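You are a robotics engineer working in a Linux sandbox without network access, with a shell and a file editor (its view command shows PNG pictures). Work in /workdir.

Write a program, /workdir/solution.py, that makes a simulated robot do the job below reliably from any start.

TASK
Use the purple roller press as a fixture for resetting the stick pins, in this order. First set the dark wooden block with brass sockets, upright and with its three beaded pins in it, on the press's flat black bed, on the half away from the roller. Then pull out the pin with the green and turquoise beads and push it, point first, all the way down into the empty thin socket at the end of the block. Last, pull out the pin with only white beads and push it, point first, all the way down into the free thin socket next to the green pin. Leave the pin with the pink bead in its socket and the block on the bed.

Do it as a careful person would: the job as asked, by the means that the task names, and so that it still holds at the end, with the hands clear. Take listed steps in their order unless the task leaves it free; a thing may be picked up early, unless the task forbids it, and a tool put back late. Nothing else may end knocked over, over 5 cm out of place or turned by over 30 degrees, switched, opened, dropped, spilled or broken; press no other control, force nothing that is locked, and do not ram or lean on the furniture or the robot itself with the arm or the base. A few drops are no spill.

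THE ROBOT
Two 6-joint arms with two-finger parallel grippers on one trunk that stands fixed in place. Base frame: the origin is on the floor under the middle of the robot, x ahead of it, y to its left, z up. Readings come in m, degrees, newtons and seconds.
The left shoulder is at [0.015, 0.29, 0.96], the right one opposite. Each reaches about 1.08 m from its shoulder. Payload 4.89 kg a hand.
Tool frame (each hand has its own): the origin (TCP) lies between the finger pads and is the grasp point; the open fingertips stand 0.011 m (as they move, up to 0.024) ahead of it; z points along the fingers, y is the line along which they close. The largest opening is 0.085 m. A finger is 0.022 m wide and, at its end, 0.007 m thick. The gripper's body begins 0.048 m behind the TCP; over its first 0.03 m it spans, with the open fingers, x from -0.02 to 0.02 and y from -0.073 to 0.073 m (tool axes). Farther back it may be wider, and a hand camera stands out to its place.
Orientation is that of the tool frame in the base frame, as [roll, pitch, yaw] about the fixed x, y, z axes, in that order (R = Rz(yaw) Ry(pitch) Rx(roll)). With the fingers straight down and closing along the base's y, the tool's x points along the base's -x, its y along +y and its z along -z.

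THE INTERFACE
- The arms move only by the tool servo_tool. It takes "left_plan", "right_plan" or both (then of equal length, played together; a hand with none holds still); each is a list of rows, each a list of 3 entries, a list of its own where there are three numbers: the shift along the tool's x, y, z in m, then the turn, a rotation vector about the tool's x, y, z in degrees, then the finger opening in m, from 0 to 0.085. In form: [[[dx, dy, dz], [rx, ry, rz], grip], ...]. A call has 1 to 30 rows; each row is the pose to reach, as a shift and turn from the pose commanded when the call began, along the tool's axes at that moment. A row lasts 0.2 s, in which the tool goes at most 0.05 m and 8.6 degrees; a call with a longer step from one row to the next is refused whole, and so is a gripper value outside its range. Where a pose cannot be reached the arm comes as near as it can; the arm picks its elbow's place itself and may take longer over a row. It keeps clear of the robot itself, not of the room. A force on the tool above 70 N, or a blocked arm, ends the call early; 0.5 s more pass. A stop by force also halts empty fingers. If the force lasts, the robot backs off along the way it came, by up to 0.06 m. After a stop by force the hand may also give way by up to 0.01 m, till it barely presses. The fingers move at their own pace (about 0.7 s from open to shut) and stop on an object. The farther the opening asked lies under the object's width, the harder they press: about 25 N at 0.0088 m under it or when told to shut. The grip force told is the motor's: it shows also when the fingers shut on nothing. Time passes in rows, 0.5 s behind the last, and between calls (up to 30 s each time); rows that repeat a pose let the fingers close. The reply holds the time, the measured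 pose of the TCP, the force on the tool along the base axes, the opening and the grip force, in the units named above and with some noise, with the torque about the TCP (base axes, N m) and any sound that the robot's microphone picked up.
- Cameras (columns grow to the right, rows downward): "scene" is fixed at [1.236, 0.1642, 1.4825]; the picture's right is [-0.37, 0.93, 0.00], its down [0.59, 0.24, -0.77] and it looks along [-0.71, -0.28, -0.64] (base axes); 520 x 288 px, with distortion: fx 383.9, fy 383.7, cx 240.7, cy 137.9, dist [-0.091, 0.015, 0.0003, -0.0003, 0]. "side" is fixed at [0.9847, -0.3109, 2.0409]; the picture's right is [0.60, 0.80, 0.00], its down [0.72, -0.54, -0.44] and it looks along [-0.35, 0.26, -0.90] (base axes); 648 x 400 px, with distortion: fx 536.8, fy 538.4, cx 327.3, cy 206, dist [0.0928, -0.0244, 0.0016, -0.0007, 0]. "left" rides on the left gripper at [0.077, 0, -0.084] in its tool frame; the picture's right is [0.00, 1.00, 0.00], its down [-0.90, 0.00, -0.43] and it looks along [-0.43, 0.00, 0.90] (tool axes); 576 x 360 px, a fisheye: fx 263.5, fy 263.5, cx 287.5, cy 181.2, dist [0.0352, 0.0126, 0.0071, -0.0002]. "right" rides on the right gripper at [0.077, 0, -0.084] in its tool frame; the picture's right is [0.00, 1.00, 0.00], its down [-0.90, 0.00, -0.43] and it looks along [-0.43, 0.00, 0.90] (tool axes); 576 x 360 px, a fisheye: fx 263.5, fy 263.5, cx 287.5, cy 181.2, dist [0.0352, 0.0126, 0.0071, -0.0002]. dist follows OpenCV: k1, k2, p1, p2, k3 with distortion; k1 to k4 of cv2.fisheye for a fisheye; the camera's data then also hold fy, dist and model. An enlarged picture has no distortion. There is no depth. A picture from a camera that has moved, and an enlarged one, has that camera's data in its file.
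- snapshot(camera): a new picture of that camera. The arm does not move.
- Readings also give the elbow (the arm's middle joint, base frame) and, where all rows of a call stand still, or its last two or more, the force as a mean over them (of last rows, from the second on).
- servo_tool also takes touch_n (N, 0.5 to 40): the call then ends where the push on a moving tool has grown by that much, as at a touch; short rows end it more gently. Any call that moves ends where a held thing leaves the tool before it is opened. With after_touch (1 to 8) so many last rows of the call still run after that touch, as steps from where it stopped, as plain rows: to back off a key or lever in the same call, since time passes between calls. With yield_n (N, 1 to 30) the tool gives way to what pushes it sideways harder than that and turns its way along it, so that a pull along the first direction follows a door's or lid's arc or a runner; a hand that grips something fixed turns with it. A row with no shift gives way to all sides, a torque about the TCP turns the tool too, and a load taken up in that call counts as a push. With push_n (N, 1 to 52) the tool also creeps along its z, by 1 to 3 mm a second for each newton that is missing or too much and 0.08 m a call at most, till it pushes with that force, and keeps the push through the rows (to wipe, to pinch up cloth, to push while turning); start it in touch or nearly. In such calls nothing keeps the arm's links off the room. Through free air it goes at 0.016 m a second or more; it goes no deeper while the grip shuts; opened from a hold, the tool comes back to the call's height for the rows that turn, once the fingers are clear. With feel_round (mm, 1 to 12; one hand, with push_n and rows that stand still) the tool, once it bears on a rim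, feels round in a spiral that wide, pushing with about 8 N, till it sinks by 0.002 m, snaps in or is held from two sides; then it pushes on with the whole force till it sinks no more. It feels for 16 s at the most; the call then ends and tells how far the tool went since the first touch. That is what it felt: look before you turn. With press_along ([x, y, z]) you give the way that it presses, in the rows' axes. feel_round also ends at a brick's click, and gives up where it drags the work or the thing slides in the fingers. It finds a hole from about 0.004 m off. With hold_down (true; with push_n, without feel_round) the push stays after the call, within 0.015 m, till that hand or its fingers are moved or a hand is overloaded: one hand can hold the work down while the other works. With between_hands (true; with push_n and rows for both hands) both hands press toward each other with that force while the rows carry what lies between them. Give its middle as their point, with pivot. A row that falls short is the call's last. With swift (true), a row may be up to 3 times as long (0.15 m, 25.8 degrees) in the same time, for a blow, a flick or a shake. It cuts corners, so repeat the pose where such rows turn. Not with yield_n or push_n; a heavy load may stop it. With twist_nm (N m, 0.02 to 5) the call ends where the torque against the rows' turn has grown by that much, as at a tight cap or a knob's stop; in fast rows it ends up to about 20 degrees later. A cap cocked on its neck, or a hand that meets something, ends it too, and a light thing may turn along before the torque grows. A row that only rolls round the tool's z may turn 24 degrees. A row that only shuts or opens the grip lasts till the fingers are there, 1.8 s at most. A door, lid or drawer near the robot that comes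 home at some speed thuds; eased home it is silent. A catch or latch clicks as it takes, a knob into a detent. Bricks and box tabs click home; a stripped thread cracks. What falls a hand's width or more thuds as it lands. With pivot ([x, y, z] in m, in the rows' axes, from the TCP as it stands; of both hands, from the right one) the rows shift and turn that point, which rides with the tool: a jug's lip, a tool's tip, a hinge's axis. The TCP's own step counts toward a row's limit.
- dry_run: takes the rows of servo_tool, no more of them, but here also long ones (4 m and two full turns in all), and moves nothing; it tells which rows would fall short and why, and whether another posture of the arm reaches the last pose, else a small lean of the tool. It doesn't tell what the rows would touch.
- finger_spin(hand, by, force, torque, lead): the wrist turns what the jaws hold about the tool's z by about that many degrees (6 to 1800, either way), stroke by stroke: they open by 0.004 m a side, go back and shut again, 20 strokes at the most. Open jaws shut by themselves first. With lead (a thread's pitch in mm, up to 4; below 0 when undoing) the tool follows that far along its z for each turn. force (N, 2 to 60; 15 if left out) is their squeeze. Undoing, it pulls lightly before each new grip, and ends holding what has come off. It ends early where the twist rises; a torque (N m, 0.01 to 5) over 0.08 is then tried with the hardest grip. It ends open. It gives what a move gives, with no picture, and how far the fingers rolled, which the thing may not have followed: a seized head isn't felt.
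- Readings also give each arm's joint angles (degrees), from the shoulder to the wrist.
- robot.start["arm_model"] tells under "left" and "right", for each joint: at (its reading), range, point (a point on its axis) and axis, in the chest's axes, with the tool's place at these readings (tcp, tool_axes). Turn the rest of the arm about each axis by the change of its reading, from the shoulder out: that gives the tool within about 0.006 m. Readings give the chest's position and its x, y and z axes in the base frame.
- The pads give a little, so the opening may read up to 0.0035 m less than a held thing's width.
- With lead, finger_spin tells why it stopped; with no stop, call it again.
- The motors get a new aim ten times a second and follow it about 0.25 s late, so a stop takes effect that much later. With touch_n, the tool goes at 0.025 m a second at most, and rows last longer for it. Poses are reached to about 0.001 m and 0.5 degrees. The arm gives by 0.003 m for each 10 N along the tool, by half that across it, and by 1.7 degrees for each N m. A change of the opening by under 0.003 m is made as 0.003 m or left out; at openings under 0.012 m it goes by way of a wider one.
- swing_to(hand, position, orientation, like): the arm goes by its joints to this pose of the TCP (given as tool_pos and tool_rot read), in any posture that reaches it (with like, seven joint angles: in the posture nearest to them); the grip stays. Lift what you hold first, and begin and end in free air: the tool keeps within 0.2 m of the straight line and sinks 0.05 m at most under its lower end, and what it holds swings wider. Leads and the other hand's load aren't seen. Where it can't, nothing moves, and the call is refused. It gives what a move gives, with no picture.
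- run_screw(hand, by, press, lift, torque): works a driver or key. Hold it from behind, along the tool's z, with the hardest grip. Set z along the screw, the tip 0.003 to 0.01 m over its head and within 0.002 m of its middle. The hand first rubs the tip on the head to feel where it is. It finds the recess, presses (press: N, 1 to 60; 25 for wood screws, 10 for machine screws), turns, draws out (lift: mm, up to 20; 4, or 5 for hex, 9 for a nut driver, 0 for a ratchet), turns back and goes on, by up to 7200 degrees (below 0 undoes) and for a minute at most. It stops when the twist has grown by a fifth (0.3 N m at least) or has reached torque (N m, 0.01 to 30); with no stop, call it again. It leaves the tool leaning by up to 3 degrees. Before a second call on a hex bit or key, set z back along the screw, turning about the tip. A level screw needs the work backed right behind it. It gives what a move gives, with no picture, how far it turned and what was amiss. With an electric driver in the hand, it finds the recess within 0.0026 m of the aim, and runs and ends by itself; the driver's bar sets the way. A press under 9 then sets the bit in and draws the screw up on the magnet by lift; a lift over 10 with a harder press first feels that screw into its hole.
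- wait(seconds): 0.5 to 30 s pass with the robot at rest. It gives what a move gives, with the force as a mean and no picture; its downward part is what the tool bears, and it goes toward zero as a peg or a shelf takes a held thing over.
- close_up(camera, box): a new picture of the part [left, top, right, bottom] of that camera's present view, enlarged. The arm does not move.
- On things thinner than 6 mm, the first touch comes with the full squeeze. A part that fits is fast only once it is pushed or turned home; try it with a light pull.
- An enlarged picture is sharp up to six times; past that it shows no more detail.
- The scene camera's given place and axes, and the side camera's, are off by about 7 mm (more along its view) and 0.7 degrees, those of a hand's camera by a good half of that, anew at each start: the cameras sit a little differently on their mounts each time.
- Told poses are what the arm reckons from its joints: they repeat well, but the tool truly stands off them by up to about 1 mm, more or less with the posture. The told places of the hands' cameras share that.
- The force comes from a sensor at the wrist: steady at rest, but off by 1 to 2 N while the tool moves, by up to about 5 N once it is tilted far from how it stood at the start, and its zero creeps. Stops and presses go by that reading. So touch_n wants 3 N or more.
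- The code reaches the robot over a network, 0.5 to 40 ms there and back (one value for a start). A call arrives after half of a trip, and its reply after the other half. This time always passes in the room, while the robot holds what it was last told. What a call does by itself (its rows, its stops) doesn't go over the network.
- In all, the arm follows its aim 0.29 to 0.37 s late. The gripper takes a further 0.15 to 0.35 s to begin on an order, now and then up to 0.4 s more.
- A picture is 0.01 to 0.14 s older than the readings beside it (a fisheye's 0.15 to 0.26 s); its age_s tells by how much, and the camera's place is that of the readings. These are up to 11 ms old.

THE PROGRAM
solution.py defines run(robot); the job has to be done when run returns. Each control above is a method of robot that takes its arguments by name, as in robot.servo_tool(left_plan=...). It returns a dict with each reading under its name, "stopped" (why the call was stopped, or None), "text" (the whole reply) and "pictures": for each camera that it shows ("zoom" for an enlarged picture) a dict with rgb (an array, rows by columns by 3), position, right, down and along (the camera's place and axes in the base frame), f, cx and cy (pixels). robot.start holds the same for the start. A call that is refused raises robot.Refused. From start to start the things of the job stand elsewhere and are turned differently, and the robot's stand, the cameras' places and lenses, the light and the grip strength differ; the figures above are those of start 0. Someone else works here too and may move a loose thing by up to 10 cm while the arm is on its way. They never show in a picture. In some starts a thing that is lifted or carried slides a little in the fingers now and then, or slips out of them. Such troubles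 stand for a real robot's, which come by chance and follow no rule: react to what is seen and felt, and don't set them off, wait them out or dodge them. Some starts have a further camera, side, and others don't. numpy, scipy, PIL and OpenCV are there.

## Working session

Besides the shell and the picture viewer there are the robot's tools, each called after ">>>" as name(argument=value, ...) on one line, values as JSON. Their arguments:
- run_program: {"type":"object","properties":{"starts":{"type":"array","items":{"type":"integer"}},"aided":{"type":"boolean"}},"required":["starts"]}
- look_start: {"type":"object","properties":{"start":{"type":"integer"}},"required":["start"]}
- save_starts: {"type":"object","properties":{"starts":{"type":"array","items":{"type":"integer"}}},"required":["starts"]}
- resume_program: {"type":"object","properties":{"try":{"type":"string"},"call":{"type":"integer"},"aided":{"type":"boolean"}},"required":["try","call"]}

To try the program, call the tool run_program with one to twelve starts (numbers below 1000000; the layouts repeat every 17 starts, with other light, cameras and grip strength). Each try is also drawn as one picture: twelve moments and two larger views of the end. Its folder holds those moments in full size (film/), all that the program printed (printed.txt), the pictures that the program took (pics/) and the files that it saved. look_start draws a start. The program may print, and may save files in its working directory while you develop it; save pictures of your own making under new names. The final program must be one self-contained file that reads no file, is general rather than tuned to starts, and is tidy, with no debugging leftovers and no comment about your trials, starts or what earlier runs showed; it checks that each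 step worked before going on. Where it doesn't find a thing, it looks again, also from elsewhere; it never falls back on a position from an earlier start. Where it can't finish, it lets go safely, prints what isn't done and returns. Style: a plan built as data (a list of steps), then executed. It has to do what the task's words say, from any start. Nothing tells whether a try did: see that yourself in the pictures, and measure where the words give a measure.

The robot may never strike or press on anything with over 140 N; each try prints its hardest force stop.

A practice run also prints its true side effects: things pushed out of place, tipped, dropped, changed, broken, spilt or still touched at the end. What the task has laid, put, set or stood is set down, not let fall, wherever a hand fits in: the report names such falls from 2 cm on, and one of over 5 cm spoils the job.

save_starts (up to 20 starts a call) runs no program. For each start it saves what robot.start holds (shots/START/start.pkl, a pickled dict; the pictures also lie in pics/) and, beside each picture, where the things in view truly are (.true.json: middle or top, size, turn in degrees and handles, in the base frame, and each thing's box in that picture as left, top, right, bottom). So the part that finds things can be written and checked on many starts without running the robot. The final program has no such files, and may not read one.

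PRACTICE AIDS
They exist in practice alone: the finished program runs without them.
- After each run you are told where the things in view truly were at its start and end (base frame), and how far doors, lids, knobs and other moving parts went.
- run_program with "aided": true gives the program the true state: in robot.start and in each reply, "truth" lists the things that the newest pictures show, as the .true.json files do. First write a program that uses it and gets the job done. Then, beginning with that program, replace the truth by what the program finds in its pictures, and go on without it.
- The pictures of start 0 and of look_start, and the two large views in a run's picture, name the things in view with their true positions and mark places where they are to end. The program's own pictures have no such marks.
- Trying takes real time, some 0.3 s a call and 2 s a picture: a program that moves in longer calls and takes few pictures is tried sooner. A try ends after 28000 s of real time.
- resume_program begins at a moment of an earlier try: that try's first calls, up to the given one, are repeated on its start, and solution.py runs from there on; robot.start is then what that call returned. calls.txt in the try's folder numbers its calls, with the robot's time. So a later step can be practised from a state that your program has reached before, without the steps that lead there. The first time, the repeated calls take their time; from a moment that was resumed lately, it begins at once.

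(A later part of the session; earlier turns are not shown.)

>>> run_program(starts=[1,2,3,4,5,6,7], aided=true)

```text
start 1: the program ran to its end; ended at 180 s after 122 calls; force stops 0; side effects: none; picture: runs/011_start1/film.png
truly, at the start (base frame, m): stick pin stand middle [0.782, -0.319, 0.78], turned -151.0 degrees; bed of the roller press top [0.664, 0.137, 0.812], turned -45.0 degrees; beaded stick pin middle [0.777, -0.34, 0.812], turned -151.0 degrees; narrow socket of the pin stand top [0.75, -0.353, 0.774], turned -151.0 degrees; beaded stick pin middle [0.829, -0.311, 0.812], turned -151.0 degrees; narrow socket of the pin stand top [0.776, -0.339, 0.774], turned -151.0 degrees; spray bottle trigger middle [0.441, 0.241, 0.985], turned to -0.0 degrees (shut 0.0, open 20.0); press bed middle [0.672, 0.145, 0.806], slid to 0.0 (shut 0.0, open 0.165); sponge middle [0.495, 0.142, 0.776]; sprung roller yoke middle [0.73, 0.203, 0.853], slid to -0.0 (shut 0.0, open 0.009); press roller middle [0.73, 0.203, 0.832], turned to -0.0 degrees (shut 0.0, open 360.0); press crank middle [0.814, 0.12, 0.833], turned to 0.0 degrees (shut 0.0, open 360.0); roller press middle [0.732, 0.202, 0.843], turned -45.0 degrees; spray bottle middle [0.431, 0.276, 0.895], turned 105.0 degrees; beaded stick pin middle [0.803, -0.325, 0.812], turned -151.0 degrees
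truly, at the end (base frame, m): stick pin stand middle [0.64, 0.114, 0.832], turned -45.0 degrees; bed of the roller press top [0.664, 0.137, 0.812], turned -45.0 degrees; beaded stick pin middle [0.683, 0.09, 0.864], turned -59.0 degrees; narrow socket of the pin stand top [0.682, 0.092, 0.826], turned -45.0 degrees; beaded stick pin middle [0.659, 0.112, 0.864], turned -60.0 degrees; narrow socket of the pin stand top [0.661, 0.113, 0.826], turned -45.0 degrees; spray bottle trigger middle [0.441, 0.241, 0.985], turned to -0.0 degrees (shut 0.0, open 20.0); beaded stick pin middle [0.64, 0.137, 0.864], turned -44.0 degrees; sprung roller yoke middle [0.73, 0.203, 0.853], slid to -0.0 (shut 0.0, open 0.009); spray bottle middle [0.431, 0.276, 0.895], turned 105.0 degrees; press roller middle [0.73, 0.203, 0.832], turned to -0.0 degrees (shut 0.0, open 360.0); press bed middle [0.672, 0.145, 0.806], slid to 0.0 (shut 0.0, open 0.165); roller press middle [0.732, 0.202, 0.843], turned -45.0 degrees; press crank middle [0.814, 0.12, 0.833], turned to 0.0 degrees (shut 0.0, open 360.0); sponge middle [0.495, 0.142, 0.776]; chain-nose pliers middle [0.579, 0.428, 0.764], turned 37.0 degrees
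truly, parts that move: spray bottle trigger turns from 0 (shut) to 20 (open) degrees: -0 at the start, -0 to -0 on the way, -0 at the end; press bed slides from 0 (shut) to 165 (open) mm: 0 at the start, 0 to 0 on the way, 0 at the end; sprung roller yoke slides from 0 (shut) to 9 (open) mm: -0 at the start, -0 to -0 on the way, -0 at the end; press roller turns from 0 (shut) to 360 (open) degrees: -0 at the start, -0 to -0 on the way, -0 at the end; press crank turns from 0 (shut) to 360 (open) degrees: 0 at the start, 0 to 0 on the way, 0 at the end; pliers arm turns from 0 (shut) to 26 (open) degrees: -0 at the start, -0 to -0 on the way, -0 at the end
Done: the block is on the bed, with the green pin at its end and the white pin next to that.

start 2: the program ran to its end; ended at 299 s after 199 calls; force stops 0; side effects: none; picture: runs/011_start2/film.png
truly, at the start (base frame, m): stick pin stand middle [0.918, -0.253, 0.78], turned 137.0 degrees; bed of the roller press top [0.664, 0.137, 0.812], turned -45.0 degrees; narrow socket of the pin stand top [0.875, -0.233, 0.774], turned 137.0 degrees; beaded stick pin middle [0.94, -0.295, 0.812], turned 137.0 degrees; narrow socket of the pin stand top [0.897, -0.253, 0.774], turned 137.0 degrees; spray bottle trigger middle [0.441, 0.24, 0.985], turned to -0.0 degrees (shut 0.0, open 20.0); press bed middle [0.672, 0.145, 0.806], slid to 0.0 (shut 0.0, open 0.165); sprung roller yoke middle [0.73, 0.203, 0.853], slid to -0.0 (shut 0.0, open 0.009); press roller middle [0.73, 0.203, 0.832], turned to -0.0 degrees (shut 0.0, open 360.0); sponge middle [0.495, 0.141, 0.776]; roller press middle [0.732, 0.202, 0.843], turned -45.0 degrees; spray bottle middle [0.431, 0.276, 0.895], turned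 105.0 degrees; press crank middle [0.814, 0.119, 0.833], turned to 0.0 degrees (shut 0.0, open 360.0); chain-nose pliers middle [0.579, 0.428, 0.764], turned 37.0 degrees; beaded stick pin middle [0.918, -0.275, 0.812], turned 137.0 degrees; pliers arm middle [0.551, 0.44, 0.764], turned to -0.0 degrees (shut 0.0, open 26.0)
truly, at the end (base frame, m): stick pin stand middle [0.639, 0.113, 0.832], turned -45.0 degrees; bed of the roller press top [0.664, 0.137, 0.812], turned -45.0 degrees; beaded stick pin middle [0.682, 0.089, 0.864], turned -50.0 degrees; narrow socket of the pin stand top [0.681, 0.091, 0.826], turned -45.0 degrees; beaded stick pin middle [0.659, 0.113, 0.864], turned -49.0 degrees; narrow socket of the pin stand top [0.66, 0.112, 0.826], turned -45.0 degrees; spray bottle trigger middle [0.441, 0.24, 0.985], turned to -0.0 degrees (shut 0.0, open 20.0); beaded stick pin middle [0.637, 0.134, 0.864], turned -25.0 degrees; sprung roller yoke middle [0.73, 0.203, 0.853], slid to -0.0 (shut 0.0, open 0.009); spray bottle middle [0.431, 0.276, 0.895], turned 105.0 degrees; press roller middle [0.73, 0.203, 0.832], turned to -0.0 degrees (shut 0.0, open 360.0); press bed middle [0.672, 0.145, 0.806], slid to 0.0 (shut 0.0, open 0.165); roller press middle [0.732, 0.202, 0.843], turned -45.0 degrees; press crank middle [0.814, 0.119, 0.833], turned to 0.0 degrees (shut 0.0, open 360.0); sponge middle [0.495, 0.141, 0.776]; chain-nose pliers middle [0.579, 0.428, 0.764], turned 37.0 degrees
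truly, parts that move: spray bottle trigger turns from 0 (shut) to 20 (open) degrees: -0 at the start, -0 to -0 on the way, -0 at the end; press bed slides from 0 (shut) to 165 (open) mm: 0 at the start, 0 to 0 on the way, 0 at the end; sprung roller yoke slides from 0 (shut) to 9 (open) mm: -0 at the start, -0 to -0 on the way, -0 at the end; press roller turns from 0 (shut) to 360 (open) degrees: -0 at the start, -0 to -0 on the way, -0 at the end; press crank turns from 0 (shut) to 360 (open) degrees: 0 at the start, 0 to 0 on the way, 0 at the end; pliers arm turns from 0 (shut) to 26 (open) degrees: -0 at the start, -0 to -0 on the way, -0 at the end
Could not grasp the block: the block has been moved
Could not carry the block to the press: the press is not where it was
Done: the block is on the bed, with the green pin at its end and the white pin next to that.

start 3: the program ran to its end; ended at 221 s after 152 calls; force stops 0; side effects: none; picture: runs/011_start3/film.png
truly, at the start (base frame, m): stick pin stand middle [0.767, -0.121, 0.78], turned -110.0 degrees; bed of the roller press top [0.664, 0.137, 0.812], turned -45.0 degrees; beaded stick pin middle [0.776, -0.141, 0.812], turned -110.0 degrees; narrow socket of the pin stand top [0.765, -0.168, 0.774], turned -110.0 degrees; beaded stick pin middle [0.796, -0.084, 0.812], turned -110.0 degrees; narrow socket of the pin stand top [0.775, -0.14, 0.774], turned -110.0 degrees; spray bottle trigger middle [0.441, 0.241, 0.985], turned to -0.0 degrees (shut 0.0, open 20.0); spray bottle middle [0.431, 0.276, 0.895], turned 105.0 degrees; sprung roller yoke middle [0.73, 0.203, 0.853], slid to -0.0 (shut 0.0, open 0.009); sponge middle [0.495, 0.142, 0.776]; press bed middle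 [0.672, 0.145, 0.806], slid to 0.0 (shut 0.0, open 0.165); press roller middle [0.73, 0.203, 0.832], turned to -0.0 degrees (shut 0.0, open 360.0); roller press middle [0.732, 0.202, 0.843], turned -45.0 degrees; press crank middle [0.814, 0.12, 0.833], turned to 0.0 degrees (shut 0.0, open 360.0); chain-nose pliers middle [0.579, 0.428, 0.764], turned 37.0 degrees; beaded stick pin middle [0.786, -0.112, 0.812], turned -110.0 degrees
truly, at the end (base frame, m): stick pin stand middle [0.639, 0.113, 0.832], turned -45.0 degrees; bed of the roller press top [0.664, 0.137, 0.812], turned -45.0 degrees; beaded stick pin middle [0.682, 0.09, 0.864], turned -13.0 degrees; narrow socket of the pin stand top [0.681, 0.091, 0.826], turned -45.0 degrees; beaded stick pin middle [0.659, 0.11, 0.864], turned 12.0 degrees; narrow socket of the pin stand top [0.66, 0.112, 0.826], turned -45.0 degrees; spray bottle trigger middle [0.441, 0.241, 0.985], turned to -0.0 degrees (shut 0.0, open 20.0); beaded stick pin middle [0.638, 0.131, 0.864], turned 21.0 degrees; sprung roller yoke middle [0.73, 0.203, 0.853], slid to -0.0 (shut 0.0, open 0.009); spray bottle middle [0.431, 0.276, 0.895], turned 105.0 degrees; press roller middle [0.73, 0.203, 0.832], turned to -0.0 degrees (shut 0.0, open 360.0); press bed middle [0.672, 0.145, 0.806], slid to 0.0 (shut 0.0, open 0.165); roller press middle [0.732, 0.202, 0.843], turned -45.0 degrees; press crank middle [0.814, 0.12, 0.833], turned to 0.0 degrees (shut 0.0, open 360.0); sponge middle [0.495, 0.142, 0.776]; chain-nose pliers middle [0.579, 0.428, 0.764], turned 37.0 degrees
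truly, parts that move: spray bottle trigger turns from 0 (shut) to 20 (open) degrees: -0 at the start, -0 to -0 on the way, -0 at the end; sprung roller yoke slides from 0 (shut) to 9 (open) mm: -0 at the start, -0 to -0 on the way, -0 at the end; press bed slides from 0 (shut) to 165 (open) mm: 0 at the start, 0 to 0 on the way, 0 at the end; press roller turns from 0 (shut) to 360 (open) degrees: -0 at the start, -0 to -0 on the way, -0 at the end; press crank turns from 0 (shut) to 360 (open) degrees: 0 at the start, 0 to 0 on the way, 0 at the end; pliers arm turns from 0 (shut) to 26 (open) degrees: -0 at the start, -0 to -0 on the way, -0 at the end
Could not carry the block to the press: staged drop
Done: the block is on the bed, with the green pin at its end and the white pin next to that.

start 4: the program ran to its end; ended at 234 s after 172 calls; force stops 3, the hardest at 111 N; side effects: pin stand tipped; stick pin tipped; stick pin was pushed out of place; pin stand was dropped, not set down; picture: runs/011_start4/film.png
truly, at the start (base frame, m): stick pin stand middle [0.709, -0.172, 0.78], turned 76.0 degrees; bed of the roller press top [0.628, 0.102, 0.812], turned -45.0 degrees; beaded stick pin middle [0.697, -0.154, 0.812], turned 76.0 degrees; narrow socket of the pin stand top [0.706, -0.125, 0.774], turned 76.0 degrees; beaded stick pin middle [0.683, -0.212, 0.812], turned 76.0 degrees; narrow socket of the pin stand top [0.699, -0.154, 0.774], turned 76.0 degrees; spray bottle trigger middle [0.405, 0.205, 0.985], turned to -0.0 degrees (shut 0.0, open 20.0); sprung roller yoke middle [0.695, 0.168, 0.853], slid to -0.0 (shut 0.0, open 0.009); press roller middle [0.695, 0.168, 0.832], turned to -0.0 degrees (shut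 0.0, open 360.0); press bed middle [0.637, 0.11, 0.806], slid to 0.0 (shut 0.0, open 0.165); roller press middle [0.696, 0.167, 0.843], turned -45.0 degrees; press crank middle [0.779, 0.084, 0.833], turned to 0.0 degrees (shut 0.0, open 360.0); spray bottle middle [0.396, 0.241, 0.895], turned 105.0 degrees; sponge middle [0.46, 0.106, 0.776]; beaded stick pin middle [0.69, -0.183, 0.812], turned 76.0 degrees; chain-nose pliers middle [0.544, 0.393, 0.764], turned 37.0 degrees
truly, at the end (base frame, m): stick pin stand middle [0.542, 0.022, 0.786], turned -63.0 degrees; bed of the roller press top [0.628, 0.102, 0.812], turned -45.0 degrees; beaded stick pin middle [0.551, -0.015, 0.764], turned -142.0 degrees; narrow socket of the pin stand top [0.568, -0.015, 0.8], turned -63.0 degrees; beaded stick pin middle [0.516, 0.002, 0.764], turned 164.0 degrees; narrow socket of the pin stand top [0.554, 0.012, 0.8], turned -63.0 degrees; spray bottle trigger middle [0.405, 0.205, 0.985], turned to -0.0 degrees (shut 0.0, open 20.0); sprung roller yoke middle [0.695, 0.168, 0.853], slid to -0.0 (shut 0.0, open 0.009); press roller middle [0.695, 0.168, 0.832], turned to -0.0 degrees (shut 0.0, open 360.0); spray bottle middle [0.396, 0.241, 0.895], turned 105.0 degrees; roller press middle [0.696, 0.167, 0.843], turned -45.0 degrees; press bed middle [0.637, 0.11, 0.806], slid to 0.0 (shut 0.0, open 0.165); chain-nose pliers middle [0.544, 0.393, 0.764], turned 37.0 degrees; pliers arm middle [0.516, 0.405, 0.764], turned to -0.0 degrees (shut 0.0, open 26.0); press crank middle [0.779, 0.084, 0.833], turned to 0.0 degrees (shut 0.0, open 360.0); sponge middle [0.46, 0.106, 0.776]
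truly, parts that move: spray bottle trigger turns from 0 (shut) to 20 (open) degrees: -0 at the start, -0 to -0 on the way, -0 at the end; sprung roller yoke slides from 0 (shut) to 9 (open) mm: -0 at the start, -0 to -0 on the way, -0 at the end; press roller turns from 0 (shut) to 360 (open) degrees: -0 at the start, -0 to -0 on the way, -0 at the end; press bed slides from 0 (shut) to 165 (open) mm: 0 at the start, 0 to 0 on the way, 0 at the end; press crank turns from 0 (shut) to 360 (open) degrees: 0 at the start, 0 to 0 on the way, 0 at the end; pliers arm turns from 0 (shut) to 26 (open) degrees: -0 at the start, -0 to -0 on the way, -0 at the end
Could not carry the block to the press: staged drop
Could not find the block: the block is not to be seen
Could not look over the table: the left hand fell short of its aim
Could not find the block: the block is not to be seen
Could not look over the table: the left hand fell short of its aim
Could not look over the table: the left hand fell short of its aim
Could not find the block: the block is not to be seen
Could not find the block: the block is not to be seen
Could not look over the table: stopped in row 5 (left hand): the force on the tool passed its limit at 79 N (the readings are from
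Not done: the block on the free half of the bed; the green pin in the end socket; the white pin next to the green one

start 5: the program ran to its end; ended at 248 s after 181 calls; force stops 0; side effects: none; picture: runs/011_start5/film.png
truly, at the start (base frame, m): stick pin stand middle [0.811, -0.255, 0.78], turned -21.0 degrees; bed of the roller press top [0.699, 0.102, 0.812], turned -45.0 degrees; beaded stick pin middle [0.831, -0.246, 0.812], turned -21.0 degrees; narrow socket of the pin stand top [0.858, -0.258, 0.774], turned -21.0 degrees; beaded stick pin middle [0.775, -0.224, 0.812], turned -21.0 degrees; narrow socket of the pin stand top [0.83, -0.247, 0.774], turned -21.0 degrees; spray bottle trigger middle [0.476, 0.205, 0.985], turned to -0.0 degrees (shut 0.0, open 20.0); spray bottle middle [0.467, 0.241, 0.895], turned 105.0 degrees; sponge middle [0.53, 0.106, 0.776]; press bed middle [0.708, 0.11, 0.806], slid to 0.0 (shut 0.0, open 0.165); sprung roller yoke middle [0.766, 0.168, 0.853], slid to -0.0 (shut 0.0, open 0.009); press roller middle [0.766, 0.168, 0.832], turned to -0.0 degrees (shut 0.0, open 360.0); roller press middle [0.767, 0.167, 0.843], turned -45.0 degrees; press crank middle [0.849, 0.084, 0.833], turned to 0.0 degrees (shut 0.0, open 360.0); beaded stick pin middle [0.802, -0.235, 0.812], turned -21.0 degrees; chain-nose pliers middle [0.614, 0.393, 0.764], turned 37.0 degrees
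truly, at the end (base frame, m): stick pin stand middle [0.675, 0.077, 0.832], turned -45.0 degrees; bed of the roller press top [0.699, 0.102, 0.812], turned -45.0 degrees; beaded stick pin middle [0.716, 0.053, 0.864], turned -37.0 degrees; narrow socket of the pin stand top [0.717, 0.055, 0.826], turned -45.0 degrees; beaded stick pin middle [0.698, 0.077, 0.864], turned -61.0 degrees; narrow socket of the pin stand top [0.696, 0.076, 0.826], turned -45.0 degrees; spray bottle trigger middle [0.476, 0.205, 0.985], turned to -0.0 degrees (shut 0.0, open 20.0); beaded stick pin middle [0.673, 0.096, 0.864], turned -39.0 degrees; sprung roller yoke middle [0.766, 0.168, 0.853], slid to -0.0 (shut 0.0, open 0.009); spray bottle middle [0.467, 0.241, 0.895], turned 105.0 degrees; press roller middle [0.766, 0.168, 0.832], turned to -0.0 degrees (shut 0.0, open 360.0); press bed middle [0.708, 0.11, 0.806], slid to 0.0 (shut 0.0, open 0.165); roller press middle [0.767, 0.167, 0.843], turned -45.0 degrees; press crank middle [0.849, 0.084, 0.833], turned to 0.0 degrees (shut 0.0, open 360.0); sponge middle [0.53, 0.106, 0.776]; chain-nose pliers middle [0.614, 0.393, 0.764], turned 37.0 degrees
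truly, parts that move: spray bottle trigger turns from 0 (shut) to 20 (open) degrees: -0 at the start, -0 to -0 on the way, -0 at the end; press bed slides from 0 (shut) to 165 (open) mm: 0 at the start, 0 to 0 on the way, 0 at the end; sprung roller yoke slides from 0 (shut) to 9 (open) mm: -0 at the start, -0 to -0 on the way, -0 at the end; press roller turns from 0 (shut) to 360 (open) degrees: -0 at the start, -0 to -0 on the way, -0 at the end; press crank turns from 0 (shut) to 360 (open) degrees: 0 at the start, 0 to 0 on the way, 0 at the end; pliers arm turns from 0 (shut) to 26 (open) degrees: -0 at the start, -0 to -0 on the way, -0 at the end
Could not carry the block to the press: stopped in row 5 (right hand): the held thing left the tool; the commanded pose is now the
Done: the block is on the bed, with the green pin at its end and the white pin next to that.

start 6: the program ran to its end; ended at 509 s after 363 calls; force stops 0; side effects: pin stand was dropped, not set down; picture: runs/011_start6/film.png
truly, at the start (base frame, m): stick pin stand middle [0.879, -0.258, 0.78], turned 100.0 degrees; bed of the roller press top [0.699, 0.102, 0.812], turned -45.0 degrees; beaded stick pin middle [0.861, -0.246, 0.812], turned 100.0 degrees; narrow socket of the pin stand top [0.858, -0.216, 0.774], turned 100.0 degrees; beaded stick pin middle [0.871, -0.305, 0.812], turned 100.0 degrees; narrow socket of the pin stand top [0.863, -0.245, 0.774], turned 100.0 degrees; spray bottle trigger middle [0.476, 0.205, 0.985], turned to -0.0 degrees (shut 0.0, open 20.0); spray bottle middle [0.467, 0.241, 0.895], turned 105.0 degrees; sponge middle [0.53, 0.106, 0.776]; press bed middle [0.708, 0.11, 0.806], slid to 0.0 (shut 0.0, open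 0.165); beaded stick pin middle [0.866, -0.275, 0.812], turned 100.0 degrees; sprung roller yoke middle [0.766, 0.168, 0.853], slid to -0.0 (shut 0.0, open 0.009); press roller middle [0.766, 0.168, 0.832], turned to -0.0 degrees (shut 0.0, open 360.0); roller press middle [0.767, 0.167, 0.843], turned -45.0 degrees; rubber stamp middle [0.919, -0.353, 0.774], turned -45.0 degrees; press crank middle [0.849, 0.084, 0.833], turned to 0.0 degrees (shut 0.0, open 360.0)
truly, at the end (base frame, m): stick pin stand middle [0.623, 0.006, 0.78], turned -47.0 degrees; bed of the roller press top [0.699, 0.102, 0.812], turned -45.0 degrees; beaded stick pin middle [0.641, 0.005, 0.812], turned -80.0 degrees; narrow socket of the pin stand top [0.663, -0.017, 0.774], turned -47.0 degrees; beaded stick pin middle [0.601, 0.048, 0.812], turned -30.0 degrees; narrow socket of the pin stand top [0.643, 0.005, 0.774], turned -47.0 degrees; spray bottle trigger middle [0.476, 0.205, 0.985], turned to -0.0 degrees (shut 0.0, open 20.0); beaded stick pin middle [0.621, 0.025, 0.812], turned -88.0 degrees; sprung roller yoke middle [0.766, 0.168, 0.853], slid to -0.0 (shut 0.0, open 0.009); spray bottle middle [0.467, 0.241, 0.895], turned 105.0 degrees; press roller middle [0.766, 0.168, 0.832], turned to -0.0 degrees (shut 0.0, open 360.0); roller press middle [0.767, 0.167, 0.843], turned -45.0 degrees; press bed middle [0.708, 0.11, 0.806], slid to 0.0 (shut 0.0, open 0.165); press crank middle [0.849, 0.084, 0.833], turned to 0.0 degrees (shut 0.0, open 360.0); sponge middle [0.53, 0.106, 0.776]; chain-nose pliers middle [0.614, 0.393, 0.764], turned 37.0 degrees
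truly, parts that move: spray bottle trigger turns from 0 (shut) to 20 (open) degrees: -0 at the start, -0 to -0 on the way, -0 at the end; press bed slides from 0 (shut) to 165 (open) mm: 0 at the start, 0 to 0 on the way, 0 at the end; sprung roller yoke slides from 0 (shut) to 9 (open) mm: -0 at the start, -0 to -0 on the way, -0 at the end; press roller turns from 0 (shut) to 360 (open) degrees: -0 at the start, -0 to -0 on the way, -0 at the end; press crank turns from 0 (shut) to 360 (open) degrees: 0 at the start, 0 to 0 on the way, 0 at the end; pliers arm turns from 0 (shut) to 26 (open) degrees: -0 at the start, -0 to -0 on the way, -0 at the end
Could not carry the block to the press: staged drop
Could not grasp the block: the hand met something on its way to the block
Could not grasp the block: the hand met something on its way to the block
Could not grasp the block: the hand met something on its way to the block
Could not grasp the block: the hand met something on its way to the block
Could not grasp the block: the hand met something on its way to the block
Could not grasp the block: the hand met something on its way to the block
Could not grasp the block: the hand met something on its way to the block
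Could not grasp the block: the hand met something on its way to the block
Not done: the block on the free half of the bed; the green pin in the end socket; the white pin next to the green one

start 7: the program ran to its end; ended at 186 s after 159 calls; force stops 0; side effects: none; picture: runs/011_start7/film.png
truly, at the start (base frame, m): stick pin stand middle [0.695, 0.004, 0.78], turned -122.0 degrees; bed of the roller press top [0.664, 0.207, 0.812], turned -45.0 degrees; beaded stick pin middle [0.7, -0.017, 0.812], turned -122.0 degrees; narrow socket of the pin stand top [0.683, -0.042, 0.774], turned -122.0 degrees; beaded stick pin middle [0.732, 0.033, 0.812], turned -122.0 degrees; narrow socket of the pin stand top [0.699, -0.017, 0.774], turned -122.0 degrees; sprung roller yoke middle [0.73, 0.274, 0.853], slid to -0.0 (shut 0.0, open 0.009); spray bottle trigger middle [0.441, 0.311, 0.985], turned to -0.0 degrees (shut 0.0, open 20.0); press roller middle [0.73, 0.274, 0.832], turned to -0.0 degrees (shut 0.0, open 360.0); press bed middle [0.672, 0.216, 0.806], slid to 0.0 (shut 0.0, open 0.165); roller press middle [0.732, 0.272, 0.843], turned -45.0 degrees; spray bottle middle [0.431, 0.346, 0.895], turned 105.0 degrees; press crank middle [0.814, 0.19, 0.833], turned to 0.0 degrees (shut 0.0, open 360.0); sponge middle [0.495, 0.212, 0.776]; chain-nose pliers middle [0.579, 0.499, 0.764], turned 37.0 degrees; pliers arm middle [0.551, 0.51, 0.764], turned to -0.0 degrees (shut 0.0, open 26.0)
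truly, at the end (base frame, m): stick pin stand middle [0.64, 0.184, 0.832], turned -45.0 degrees; bed of the roller press top [0.664, 0.207, 0.812], turned -45.0 degrees; beaded stick pin middle [0.776, -0.074, 0.764], turned 135.0 degrees; narrow socket of the pin stand top [0.681, 0.162, 0.826], turned -45.0 degrees; beaded stick pin middle [0.62, 0.225, 0.864], turned -45.0 degrees; narrow socket of the pin stand top [0.66, 0.183, 0.826], turned -45.0 degrees; spray bottle trigger middle [0.441, 0.311, 0.985], turned to -0.0 degrees (shut 0.0, open 20.0); beaded stick pin middle [0.641, 0.204, 0.864], turned -45.0 degrees; sprung roller yoke middle [0.73, 0.274, 0.853], slid to -0.0 (shut 0.0, open 0.009); spray bottle middle [0.431, 0.346, 0.895], turned 105.0 degrees; press roller middle [0.73, 0.274, 0.832], turned to -0.0 degrees (shut 0.0, open 360.0); press bed middle [0.672, 0.216, 0.806], slid to 0.0 (shut 0.0, open 0.165); roller press middle [0.732, 0.272, 0.843], turned -45.0 degrees; press crank middle [0.814, 0.19, 0.833], turned to 0.0 degrees (shut 0.0, open 360.0); sponge middle [0.495, 0.212, 0.776]; chain-nose pliers middle [0.579, 0.499, 0.764], turned 37.0 degrees
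truly, parts that move: sprung roller yoke slides from 0 (shut) to 9 (open) mm: -0 at the start, -0 to -0 on the way, -0 at the end; spray bottle trigger turns from 0 (shut) to 20 (open) degrees: -0 at the start, -0 to -0 on the way, -0 at the end; press roller turns from 0 (shut) to 360 (open) degrees: -0 at the start, -0 to -0 on the way, -0 at the end; press bed slides from 0 (shut) to 165 (open) mm: 0 at the start, 0 to 0 on the way, 0 at the end; press crank turns from 0 (shut) to 360 (open) degrees: 0 at the start, 0 to 0 on the way, 0 at the end; pliers arm turns from 0 (shut) to 26 (open) degrees: -0 at the start, -0 to -0 on the way, -0 at the end
Could not push the green pin into the end socket: staged drop
Could not pull out the green pin: the green pin can't be moved while the sockets hold ['white', 'pink', None, None]
Could not pull out the green pin: the green pin can't be moved while the sockets hold ['white', 'pink', None, None]
Could not pull out the green pin: the green pin can't be moved while the sockets hold ['white', 'pink', None, None]
Could not pull out the green pin: the green pin can't be moved while the sockets hold ['white', 'pink', None, None]
Could not pull out the green pin: the green pin can't be moved while the sockets hold ['white', 'pink', None, None]
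Could not pull out the green pin: the green pin can't be moved while the sockets hold ['white', 'pink', None, None]
Could not pull out the green pin: the green pin can't be moved while the sockets hold ['white', 'pink', None, None]
Could not pull out the green pin: the green pin can't be moved while the sockets hold ['white', 'pink', None, None]
Not done: the green pin in the end socket; the white pin next to the green one
```

```bash
cd /workdir; cat src/e_job.py
```

```text
# ---------------------------------------------------------------- the job

# Places of the left and the right hand from which the table is looked over, one pair for each look.
SURVEY_HEIGHT = 1.12
SURVEY_POSTS = [((0.62, 0.38), (0.70, -0.20)), ((0.50, 0.36), (0.58, -0.34)), ((0.72, 0.42), (0.62, -0.04))]

# Ways to take the stand across its width, leaning away from the pins: at its empty end, else at the other.
Grasp = namedtuple("Grasp", "along lean")
GRASPS = [Grasp(0.038, 18), Grasp(-0.062, 30)]
GRASP_HEIGHT, STAND_OPENING = 0.024, 0.070
CARRY_HEIGHT, HOVER = 0.045, 0.018

# The press as boxes [x0, x1, y0, y1] with their heights over the table. The stand is turned at SIDING,
# where there is room for it, and comes onto the bed by way of THRESHOLD.
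PRESS_BOXES = [((0.0, 0.27, -0.065, 0.065), BED_HEIGHT), ((0.06, 0.27, -0.09, 0.09), BED_HEIGHT),
               ((0.12, 0.22, -0.17, 0.17), PRESS_HEIGHT)]
SIDING, THRESHOLD = np.array([-0.105, 0.08, 0.0]), np.array([-0.055, 0.0, 0.0])
OVER_SEAT, AT_SEAT = SEAT + 0.06 * Z, 0.07

# A pin is held by its lower bead and carried with its point this much higher than in a socket.
PIN_GRIP, PIN_OPENING, PIN_LIFT = 0.074, 0.022, 0.037
SOCKET_DEPTH = THIN[0].mouth[2] - POINT_HEIGHT
MIDDLE = MOUTHS.mean(0)


class Job:
    """The steps of the job, and what is known of the scene between them."""

    def __init__(self, robot):
        self.robot = robot
        self.left, self.right = Hand(robot, "left"), Hand(robot, "right")
        self.posts = cycle(SURVEY_POSTS)
        self.views = []
        self.table = self.press = self.press_from_left = self.stand = None
        self.pins = None    # the colour of the pin in each thin socket
        self.row = None     # the thin sockets, counted from the end that was empty
        self.hold = None    # the tool's pose in the frame of what it holds
        self.width = None   # the gap of the fingers as they took it
        self.source = None  # the socket out of which the held pin came

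    # ------------------------------------------------------------ finding things

    def survey(self):
        for hand, post in zip((self.left, self.right), next(self.posts)):
            hand.rise(SURVEY_HEIGHT)
            hand.grip(WIDE_OPEN)
            hand.move(Pose([*post, SURVEY_HEIGHT], fingers_down(180)))
        fixed = [name for name in ("scene", "side") if name in self.robot.start["pictures"]]
        self.views = [self.left.snapshot(), self.right.snapshot()]
        self.views += [View(self.robot.snapshot(camera=name)["pictures"][name]) for name in fixed]
        if self.row is None:
            self.table = table_height(self.views)

    def find_stand(self):
        places = likely_stands(self.views, self.table)
        if self.stand:
            places.insert(1, self.stand.p)
        for place in places:
            guess = Pose(place).at_height(self.table)
            with suppress(Trouble):
                view = self.right.look(guess(MIDDLE), 180, 0, SURVEY_HEIGHT + 0.03 - self.table, 0.1)
                for rise, spread in ((0, UPRIGHT), (0.04, UPRIGHT), (-0.04, UPRIGHT), (0.01, TILTED)):
                    if sighting := search_stand(view, guess.shifted(rise * Z), tilt_spread=spread):
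                        self.stand = sighting.stand
                        return
        raise Trouble("the block is not to be seen")

    def sight_stand(self, view, least=5):
        """Finds the stand in a picture, at or near its last place."""
        sighting = (fit_stand(view, self.stand, UPRIGHT, least) or search_stand(view, self.stand.levelled())
                    or fit_stand(view, self.stand, TILTED))
        if sighting is None:
            raise Trouble("the block is not where it was")
        self.stand = sighting.stand
        return sighting

    def look_at_stand(self, twist=0, lean=-28):
        """Looks at the stand from across its rows, or from twist further round."""
        across = 185 + (self.stand.yaw - 185) % 180 - 90
        return self.sight_stand(self.right.look(self.stand(MIDDLE + 0.01 * Z), across + twist, lean, 0.245, 0.085))

    def measure_stand(self):
        """Tells the pins apart. The first time, three views of the stand also calibrate the right camera."""
        if self.row is not None:
            self.pins = tell_pins([self.look_at_stand()])
            return
        sightings = [self.look_at_stand(60, 0), self.look_at_stand(), self.look_at_stand(-60, 0)]
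        mount, stand, error = fit_mount(sightings)
        if error > 0.00045:
            raise Trouble("the views of the block don't agree")
        self.right.mount[:], self.stand, self.table = mount, stand, stand.p[2]
        self.pins = tell_pins([sightings[1]._replace(stand=stand)])
        if set(self.pins) != {None, *COLOURS} or None in self.pins[1:-1]:
            raise Trouble(f"expected three pins and an empty end socket, but saw {self.pins}")
        self.row = [0, 1, 2, 3] if self.pins[0] is None else [3, 2, 1, 0]

    def find_press(self):
        spots = sorted((spot_press(view, self.table) for view in self.views), key=lambda spot: -spot[0])
        for guess in filter(None, (guess for _, guess in spots)):
            with suppress(Trouble):
                if press := fit_press(self.right.look(guess(0.06 * X), guess.yaw + 180, 0, 0.33, 0.16), guess):
                    self.press = press
                    return
        raise Trouble("the press is not to be seen")

    def post_observer(self):
        self.left.face(self.press(OVER_SEAT), self.press.yaw - 60 * self.side, -33, 0.37)
        self.press_from_left = None
        self.confirm_press()

    def confirm_press(self):
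        """Makes sure with the left camera that the press has stayed in its place, unless the stand hides its bed."""
        if np.linalg.norm(self.stand.p - self.press(SEAT)) < AT_SEAT:
            return
        before, play = (self.press_from_left, 0.007) if self.press_from_left else (self.press, 0.03)
        self.press_from_left = fit_press(self.left.zoom(self.press(OVER_SEAT), 0.2), before)
        if not (self.press_from_left and self.press_from_left.near(before, play, 6)):
            raise Trouble("the press is not where it was")

    def confirm_stand(self):
        """Makes sure from where the right hand is that the stand has stayed in its place."""
        before = self.stand
        sighting = self.sight_stand(self.right.zoom(before(MIDDLE), 0.075), least=4)
        if not self.stand.near(before, 0.004, 4):
            raise Trouble("the block has been moved")
        return sighting

    @property
    def side(self):
        """Which way along the press's y the robot's right lies."""
        return -1 if self.press.R[1, 1] > 0 else 1

    def on_bed(self):
        if self.press is None:
            return False
        x, y, z = self.press.inverse()(self.stand.p)
        return 0 < x < 0.15 and abs(y) < BED_WIDTH / 2 and abs(z) < 0.006

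    def seated(self):
        """Whether the stand is upright on the half of the bed that lies away from the roller."""
        if self.hold is not None or not self.on_bed():
            return False
        return np.linalg.norm(self.stand.p - self.press(SEAT)) < 0.008 and self.stand.tilt < 3

    # ------------------------------------------------------------ holding things

    def held(self):
        """The pose of the thing in the right hand."""
        return self.right.pose @ self.hold.inverse()

    def take(self, thing, widths):
        self.right.grip(0.0)
        if not widths[0] < self.right.gap < widths[1]:
            raise Trouble(f"the fingers closed to {self.right.gap:.4f} m, which is not a proper hold")
        self.hold, self.width = thing.inverse() @ self.right.pose, self.right.gap

    def holding(self):
        return self.hold is not None and self.right.gap > self.width - 0.0045

    def bring(self, place, pace=0.02, touch=None):
        """Moves the held thing to a pose. Tells whether a touch stopped it."""
        touched = self.right.move(place @ self.hold, pace, touch)
        if not self.holding():
            raise Trouble("the fingers have lost their hold")
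        return touched

    def release(self):
        """Opens the fingers just enough and lifts them off."""
        self.right.grip(STAND_OPENING if self.right.gap > PIN_OPENING + 0.004 else PIN_OPENING)
        self.hold = self.source = None
        self.right.rise(self.right.pose.p[2] + 0.05, pace=0.01)
        self.right.rise(self.table + PRESS_HEIGHT + 0.06)

    # ------------------------------------------------------------ the stand

    def grasp_stand(self):
        hand = self.right
        for grasp in GRASPS:
            along = grasp.along * np.sign(THIN[self.row[0]].mouth[0])
            hold = Pose([along, 0, GRASP_HEIGHT], fingers_down(180 if along > 0 else 0, grasp.lean))
            ready = self.stand @ hold.shifted([0.2 * along, 0, 0.09])
            above = Pose(ready.p, fingers_down(ready.yaw)).at_height(self.table + PRESS_HEIGHT + 0.03)
            if all(map(hand.reaches, (above, ready, self.stand @ hold))):
                break
        else:
            raise Trouble("the block is out of reach")
        hand.move(above)
        hand.grip(STAND_OPENING)
        hand.move(ready, pace=0.02)
        self.confirm_stand()
        if hand.move(self.stand @ hold, pace=0.005, touch=6):
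            raise Trouble("the hand met something on its way to the block")
        self.confirm_stand()
        self.take(self.stand, (STAND_WIDTH - 0.005, STAND_WIDTH + 0.003))

    def sight_held_stand(self):
        """Measures how the stand now lies in the fingers."""
        view = self.right.zoom(self.held()(MIDDLE), 0.075)
        for sag in (0, 4, -4, 8, -8, 13, -13, 19, -19):
            pads = self.right.pose @ Pose(0.015 * Z)
            guess = pads @ Pose(0 * Z, turn(sag * Y)) @ pads.inverse() @ self.held()
            if sighting := fit_stand(view, guess, TILTED, least=4):
                self.stand, self.hold = sighting.stand, sighting.stand.inverse() @ self.right.pose
                return
        raise Trouble("the block has shifted in the fingers")

    def seat(self):
        """Where the held stand is to go: across the bed, with the hand on the right."""
        return self.press @ Pose(SEAT, turn(90 * self.side * np.sign(self.hold.p[0]) * Z))

    def carry_height(self, start, end):
        """The least height at which the stand can go straight from start to end."""
        points = self.press.inverse()(np.linspace(start, end, 30))[:, :2]
        in_the_way = [height + HOVER for box, height in PRESS_BOXES
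                      if np.linalg.norm(points - np.clip(points, box[::2], box[1::2]), axis=1).min() < 0.08]
        return self.table + max(in_the_way, default=CARRY_HEIGHT)

    def carry_stand(self):
        """Carries the stand low over the table, turns it before the press and brings it in over the bed."""
        self.confirm_press()
        start, seat = self.stand.levelled(), self.seat()
        if start.near(seat, AT_SEAT, 30):
            route = [start.at_height(seat.p[2] + HOVER)]
        else:
            siding = self.press(SIDING * [1, self.side, 1])
            height = self.carry_height(start.p, siding)
            route = [pose.at_height(height) for pose in (start, Pose(siding, start.R), Pose(siding, seat.R))]
            route.append(Pose(self.press(THRESHOLD + HOVER * Z), seat.R))
        for place in route:
            self.bring(place)
            self.sight_held_stand()
        self.confirm_press()
        self.bring(seat.shifted(HOVER * Z))
        self.sight_held_stand()

    def lower_stand(self):
        for _ in range(3):
            self.bring(self.seat().shifted(0.01 * Z), pace=0.005)
            touched = self.bring(self.seat().shifted(-0.006 * Z), pace=0.0015, touch=4)
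            self.sight_held_stand()
            if touched and self.stand.near(self.seat(), 0.005, 2.5):
                self.release()
                return
        raise Trouble("the block doesn't come to rest on the bed")

    def inspect(self, *colours):
        """Checks that the stand is on its seat, with pins of these colours in a row from its end."""
        sightings = []
        for twist in (0, -25, 25):
            sightings.append(self.look_at_stand(twist))
            if not self.seated():
                raise Trouble("the block is not on its half of the bed")
            self.pins = tell_pins(sightings)
            if set(self.pins) == {None, *COLOURS}:
                break
        if any(self.pins[socket] != colour for socket, colour in zip(self.row, colours)):
            raise Trouble(f"from the end, the sockets hold {[self.pins[socket] for socket in self.row]}")

    def align_observer(self):
        """Corrects the left camera's place so that it sees the stand where the right one does."""
        view = self.left.zoom(self.stand(MIDDLE), 0.07)
        guesses = [self.stand.shifted(shift) for shift in grid(0 * Z, 0.012, 0.004).reshape(-1, 3)]
        sighting = search_stand(view, self.stand, 0.08) or next(filter(None, (fit_stand(view, g) for g in guesses)), None)
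        if sighting is None or not sighting.stand.near(self.stand, 0.025, 4):
            raise Trouble("the left camera doesn't see the block")
        self.left.mount[:3] += (self.stand(MIDDLE) - sighting.stand(MIDDLE)) @ self.left.pose.R

    # ------------------------------------------------------------ the pins

    def pin_in(self, socket, lift=0.0):
        """The pose of a pin (origin at its point, z along it) that is lifted that far off a socket's bottom."""
        return self.stand @ Pose(THIN[socket].mouth + (lift - SOCKET_DEPTH) * Z)

    def in_place(self, colour, place):
        return self.row is not None and self.pins[self.row[place]] == colour

    def pull_pin(self, colour, place):
        if colour not in self.pins or self.pins[self.row[place]] is not None:
            raise Trouble(f"the {colour} pin can't be moved while the sockets hold {self.pins}")
        hand, source = self.right, self.pins.index(colour)
        axes = fingers_down(self.press.yaw - 145 * self.side)
        hand.grip(PIN_OPENING)
        hand.move(Pose(self.pin_in(source, PIN_GRIP + 0.045).p, axes), pace=0.02)
        self.confirm_stand()
        if hand.move(Pose(self.pin_in(source, PIN_GRIP).p, axes), pace=0.004, touch=5):
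            raise Trouble(f"the fingers met something on their way to the {colour} pin")
        self.take(self.pin_in(source), (BEAD_RADIUS, 2 * BEAD_RADIUS + 0.003))
        self.source = source
        self.bring(self.pin_in(source, PIN_LIFT), pace=0.005)

    def sight_pin(self):
        """Measures with both cameras how the pin lies in the fingers. Gives its pose in the stand's frame."""
        right = self.confirm_stand()
        view = self.left.zoom(self.stand(MIDDLE + 0.015 * Z), 0.07)
        left = fit_stand(view, self.stand, least=4) or Sighting(view, self.stand, [], [])
        guess = self.stand.inverse() @ self.held()
        hidden = max(THIN[0].mouth[2] - guess.p[2], 0) + 0.004
        planes = [shaft_plane(left, guess, (hidden, 0.038), 0.009), shaft_plane(right, guess, (hidden, 0.048), 0.005)]
        if min(score for _, _, score in planes) < 0.35:
            raise Trouble("the pin's shaft is not to be seen below the fingers")
        pin = cross_planes(planes, guess)
        self.hold = (self.stand @ pin).inverse() @ self.right.pose
        return pin

    def push_into(self, socket):
        """Carries the held pin round the other pins to a socket and pushes it down to the bottom."""
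        def miss(pin):
            return np.linalg.norm(pin.inverse()(THIN[socket].mouth)[:2])

        aside = self.stand.R @ (-0.018 * Y)
        hover = self.pin_in(socket, PIN_LIFT)
        for place in (self.held().at_height(hover.p[2]), self.held().at_height(hover.p[2]).shifted(aside), hover.shifted(aside)):
            self.bring(place, pace=0.01)
        for _ in range(8):
            self.bring(self.pin_in(socket, PIN_LIFT), pace=0.005)
            pin = self.sight_pin()
            if miss(pin) > 0.0012 or pin.tilt > 2:
                continue
            self.bring(self.pin_in(socket, PIN_LIFT - 0.003), pace=0.005)
            entered = not self.bring(self.pin_in(socket, SOCKET_DEPTH - 0.007), pace=0.0015, touch=3.5)
            if entered and miss(self.sight_pin()) < THIN[socket].inner + 0.0005:
                if self.bring(self.pin_in(socket, -0.008), pace=0.0015, touch=5):
                    self.release()
                    return
            self.bring(self.held().at_height(hover.p[2]), pace=0.005)
        raise Trouble("the pin doesn't go into its socket")

    def insert_pin(self, colour, place):
        source = self.source
        self.push_into(self.row[place])
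        self.pins[source], self.pins[self.row[place]] = None, colour

    # ------------------------------------------------------------ ending

    def let_go(self):
        """Puts down what the right hand holds, a pin into the socket it came from, and draws the hand off."""
        if self.table is None or (self.hold is None and self.right.pose.p[2] > self.table + PRESS_HEIGHT):
            return
        if self.hold is not None and self.source is None:
            self.stand = self.held()
        if self.holding() and self.source is not None:
            with suppress(Trouble):
                self.push_into(self.source)
                return
        if self.holding():
            with suppress(Trouble):
                self.bring(self.held().at_height(self.table - 0.004), pace=0.002, touch=4)
        self.release()

    def withdraw(self):
        for hand in (self.left, self.right):
            hand.rise(SURVEY_HEIGHT)

    def unfinished(self):
        """The parts of the job that have not been seen to be done."""
        parts = {"the block on the free half of the bed": self.seated(),
                 "the green pin in the end socket": self.in_place("green", 0),
                 "the white pin next to the green one": self.in_place("white", 1),
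                 "the pink pin in its own socket": self.in_place("pink", 2)}
        return [part for part, done in parts.items() if not done]


# ---------------------------------------------------------------- the plan

Step = namedtuple("Step", "what action arguments unless back_to", defaults=((), None, "look over the table"))
CHECK = "check the block on the bed"

PLAN = [
    Step("look over the table", Job.survey),
    Step("find the block", Job.find_stand),
    Step("measure the block and tell its pins apart", Job.measure_stand),
    Step("find the press", Job.find_press, unless=Job.on_bed),
    Step("point the left camera at the bed", Job.post_observer),
    Step("grasp the block", Job.grasp_stand, unless=Job.seated),
    Step("carry the block to the press", Job.carry_stand, unless=Job.seated),
    Step("set the block down on the bed", Job.lower_stand, unless=Job.seated),
    Step(CHECK, Job.inspect),
    Step("align the left camera on the block", Job.align_observer),
    Step("pull out the green pin", Job.pull_pin, ("green", 0), Job.in_place, CHECK),
    Step("push the green pin into the end socket", Job.insert_pin, ("green", 0), Job.in_place, CHECK),
    Step("check the green pin", Job.inspect, ("green",), back_to=CHECK),
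    Step("pull out the white pin", Job.pull_pin, ("white", 1), Job.in_place, CHECK),
    Step("push the white pin into the socket next to it", Job.insert_pin, ("white", 1), Job.in_place, CHECK),
    Step("check all three pins", Job.inspect, ("green", "white", "pink"), back_to=CHECK),
    Step("take the hands away", Job.withdraw),
]
MOST_SETBACKS = 8


def run(robot):
    job = Job(robot)
    names = [step.what for step in PLAN]
    index = setbacks = 0
    while index < len(PLAN):
        step = PLAN[index]
        try:
            if not (step.unless and step.unless(job, *step.arguments)):
                step.action(job, *step.arguments)
            index += 1
        except (Trouble, robot.Refused) as trouble:
            print(f"Could not {step.what}: {trouble}")
            with suppress(Trouble, robot.Refused):
                job.let_go()
            setbacks += 1
            if setbacks > MOST_SETBACKS:
                with suppress(Trouble, robot.Refused):
                    job.withdraw()
                print("Not done: " + "; ".join(job.unfinished() or [step.what]))
                return
            index = names.index(step.back_to)
    print("Done: the block is on the bed, with the green pin at its end and the white pin next to that.")
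```

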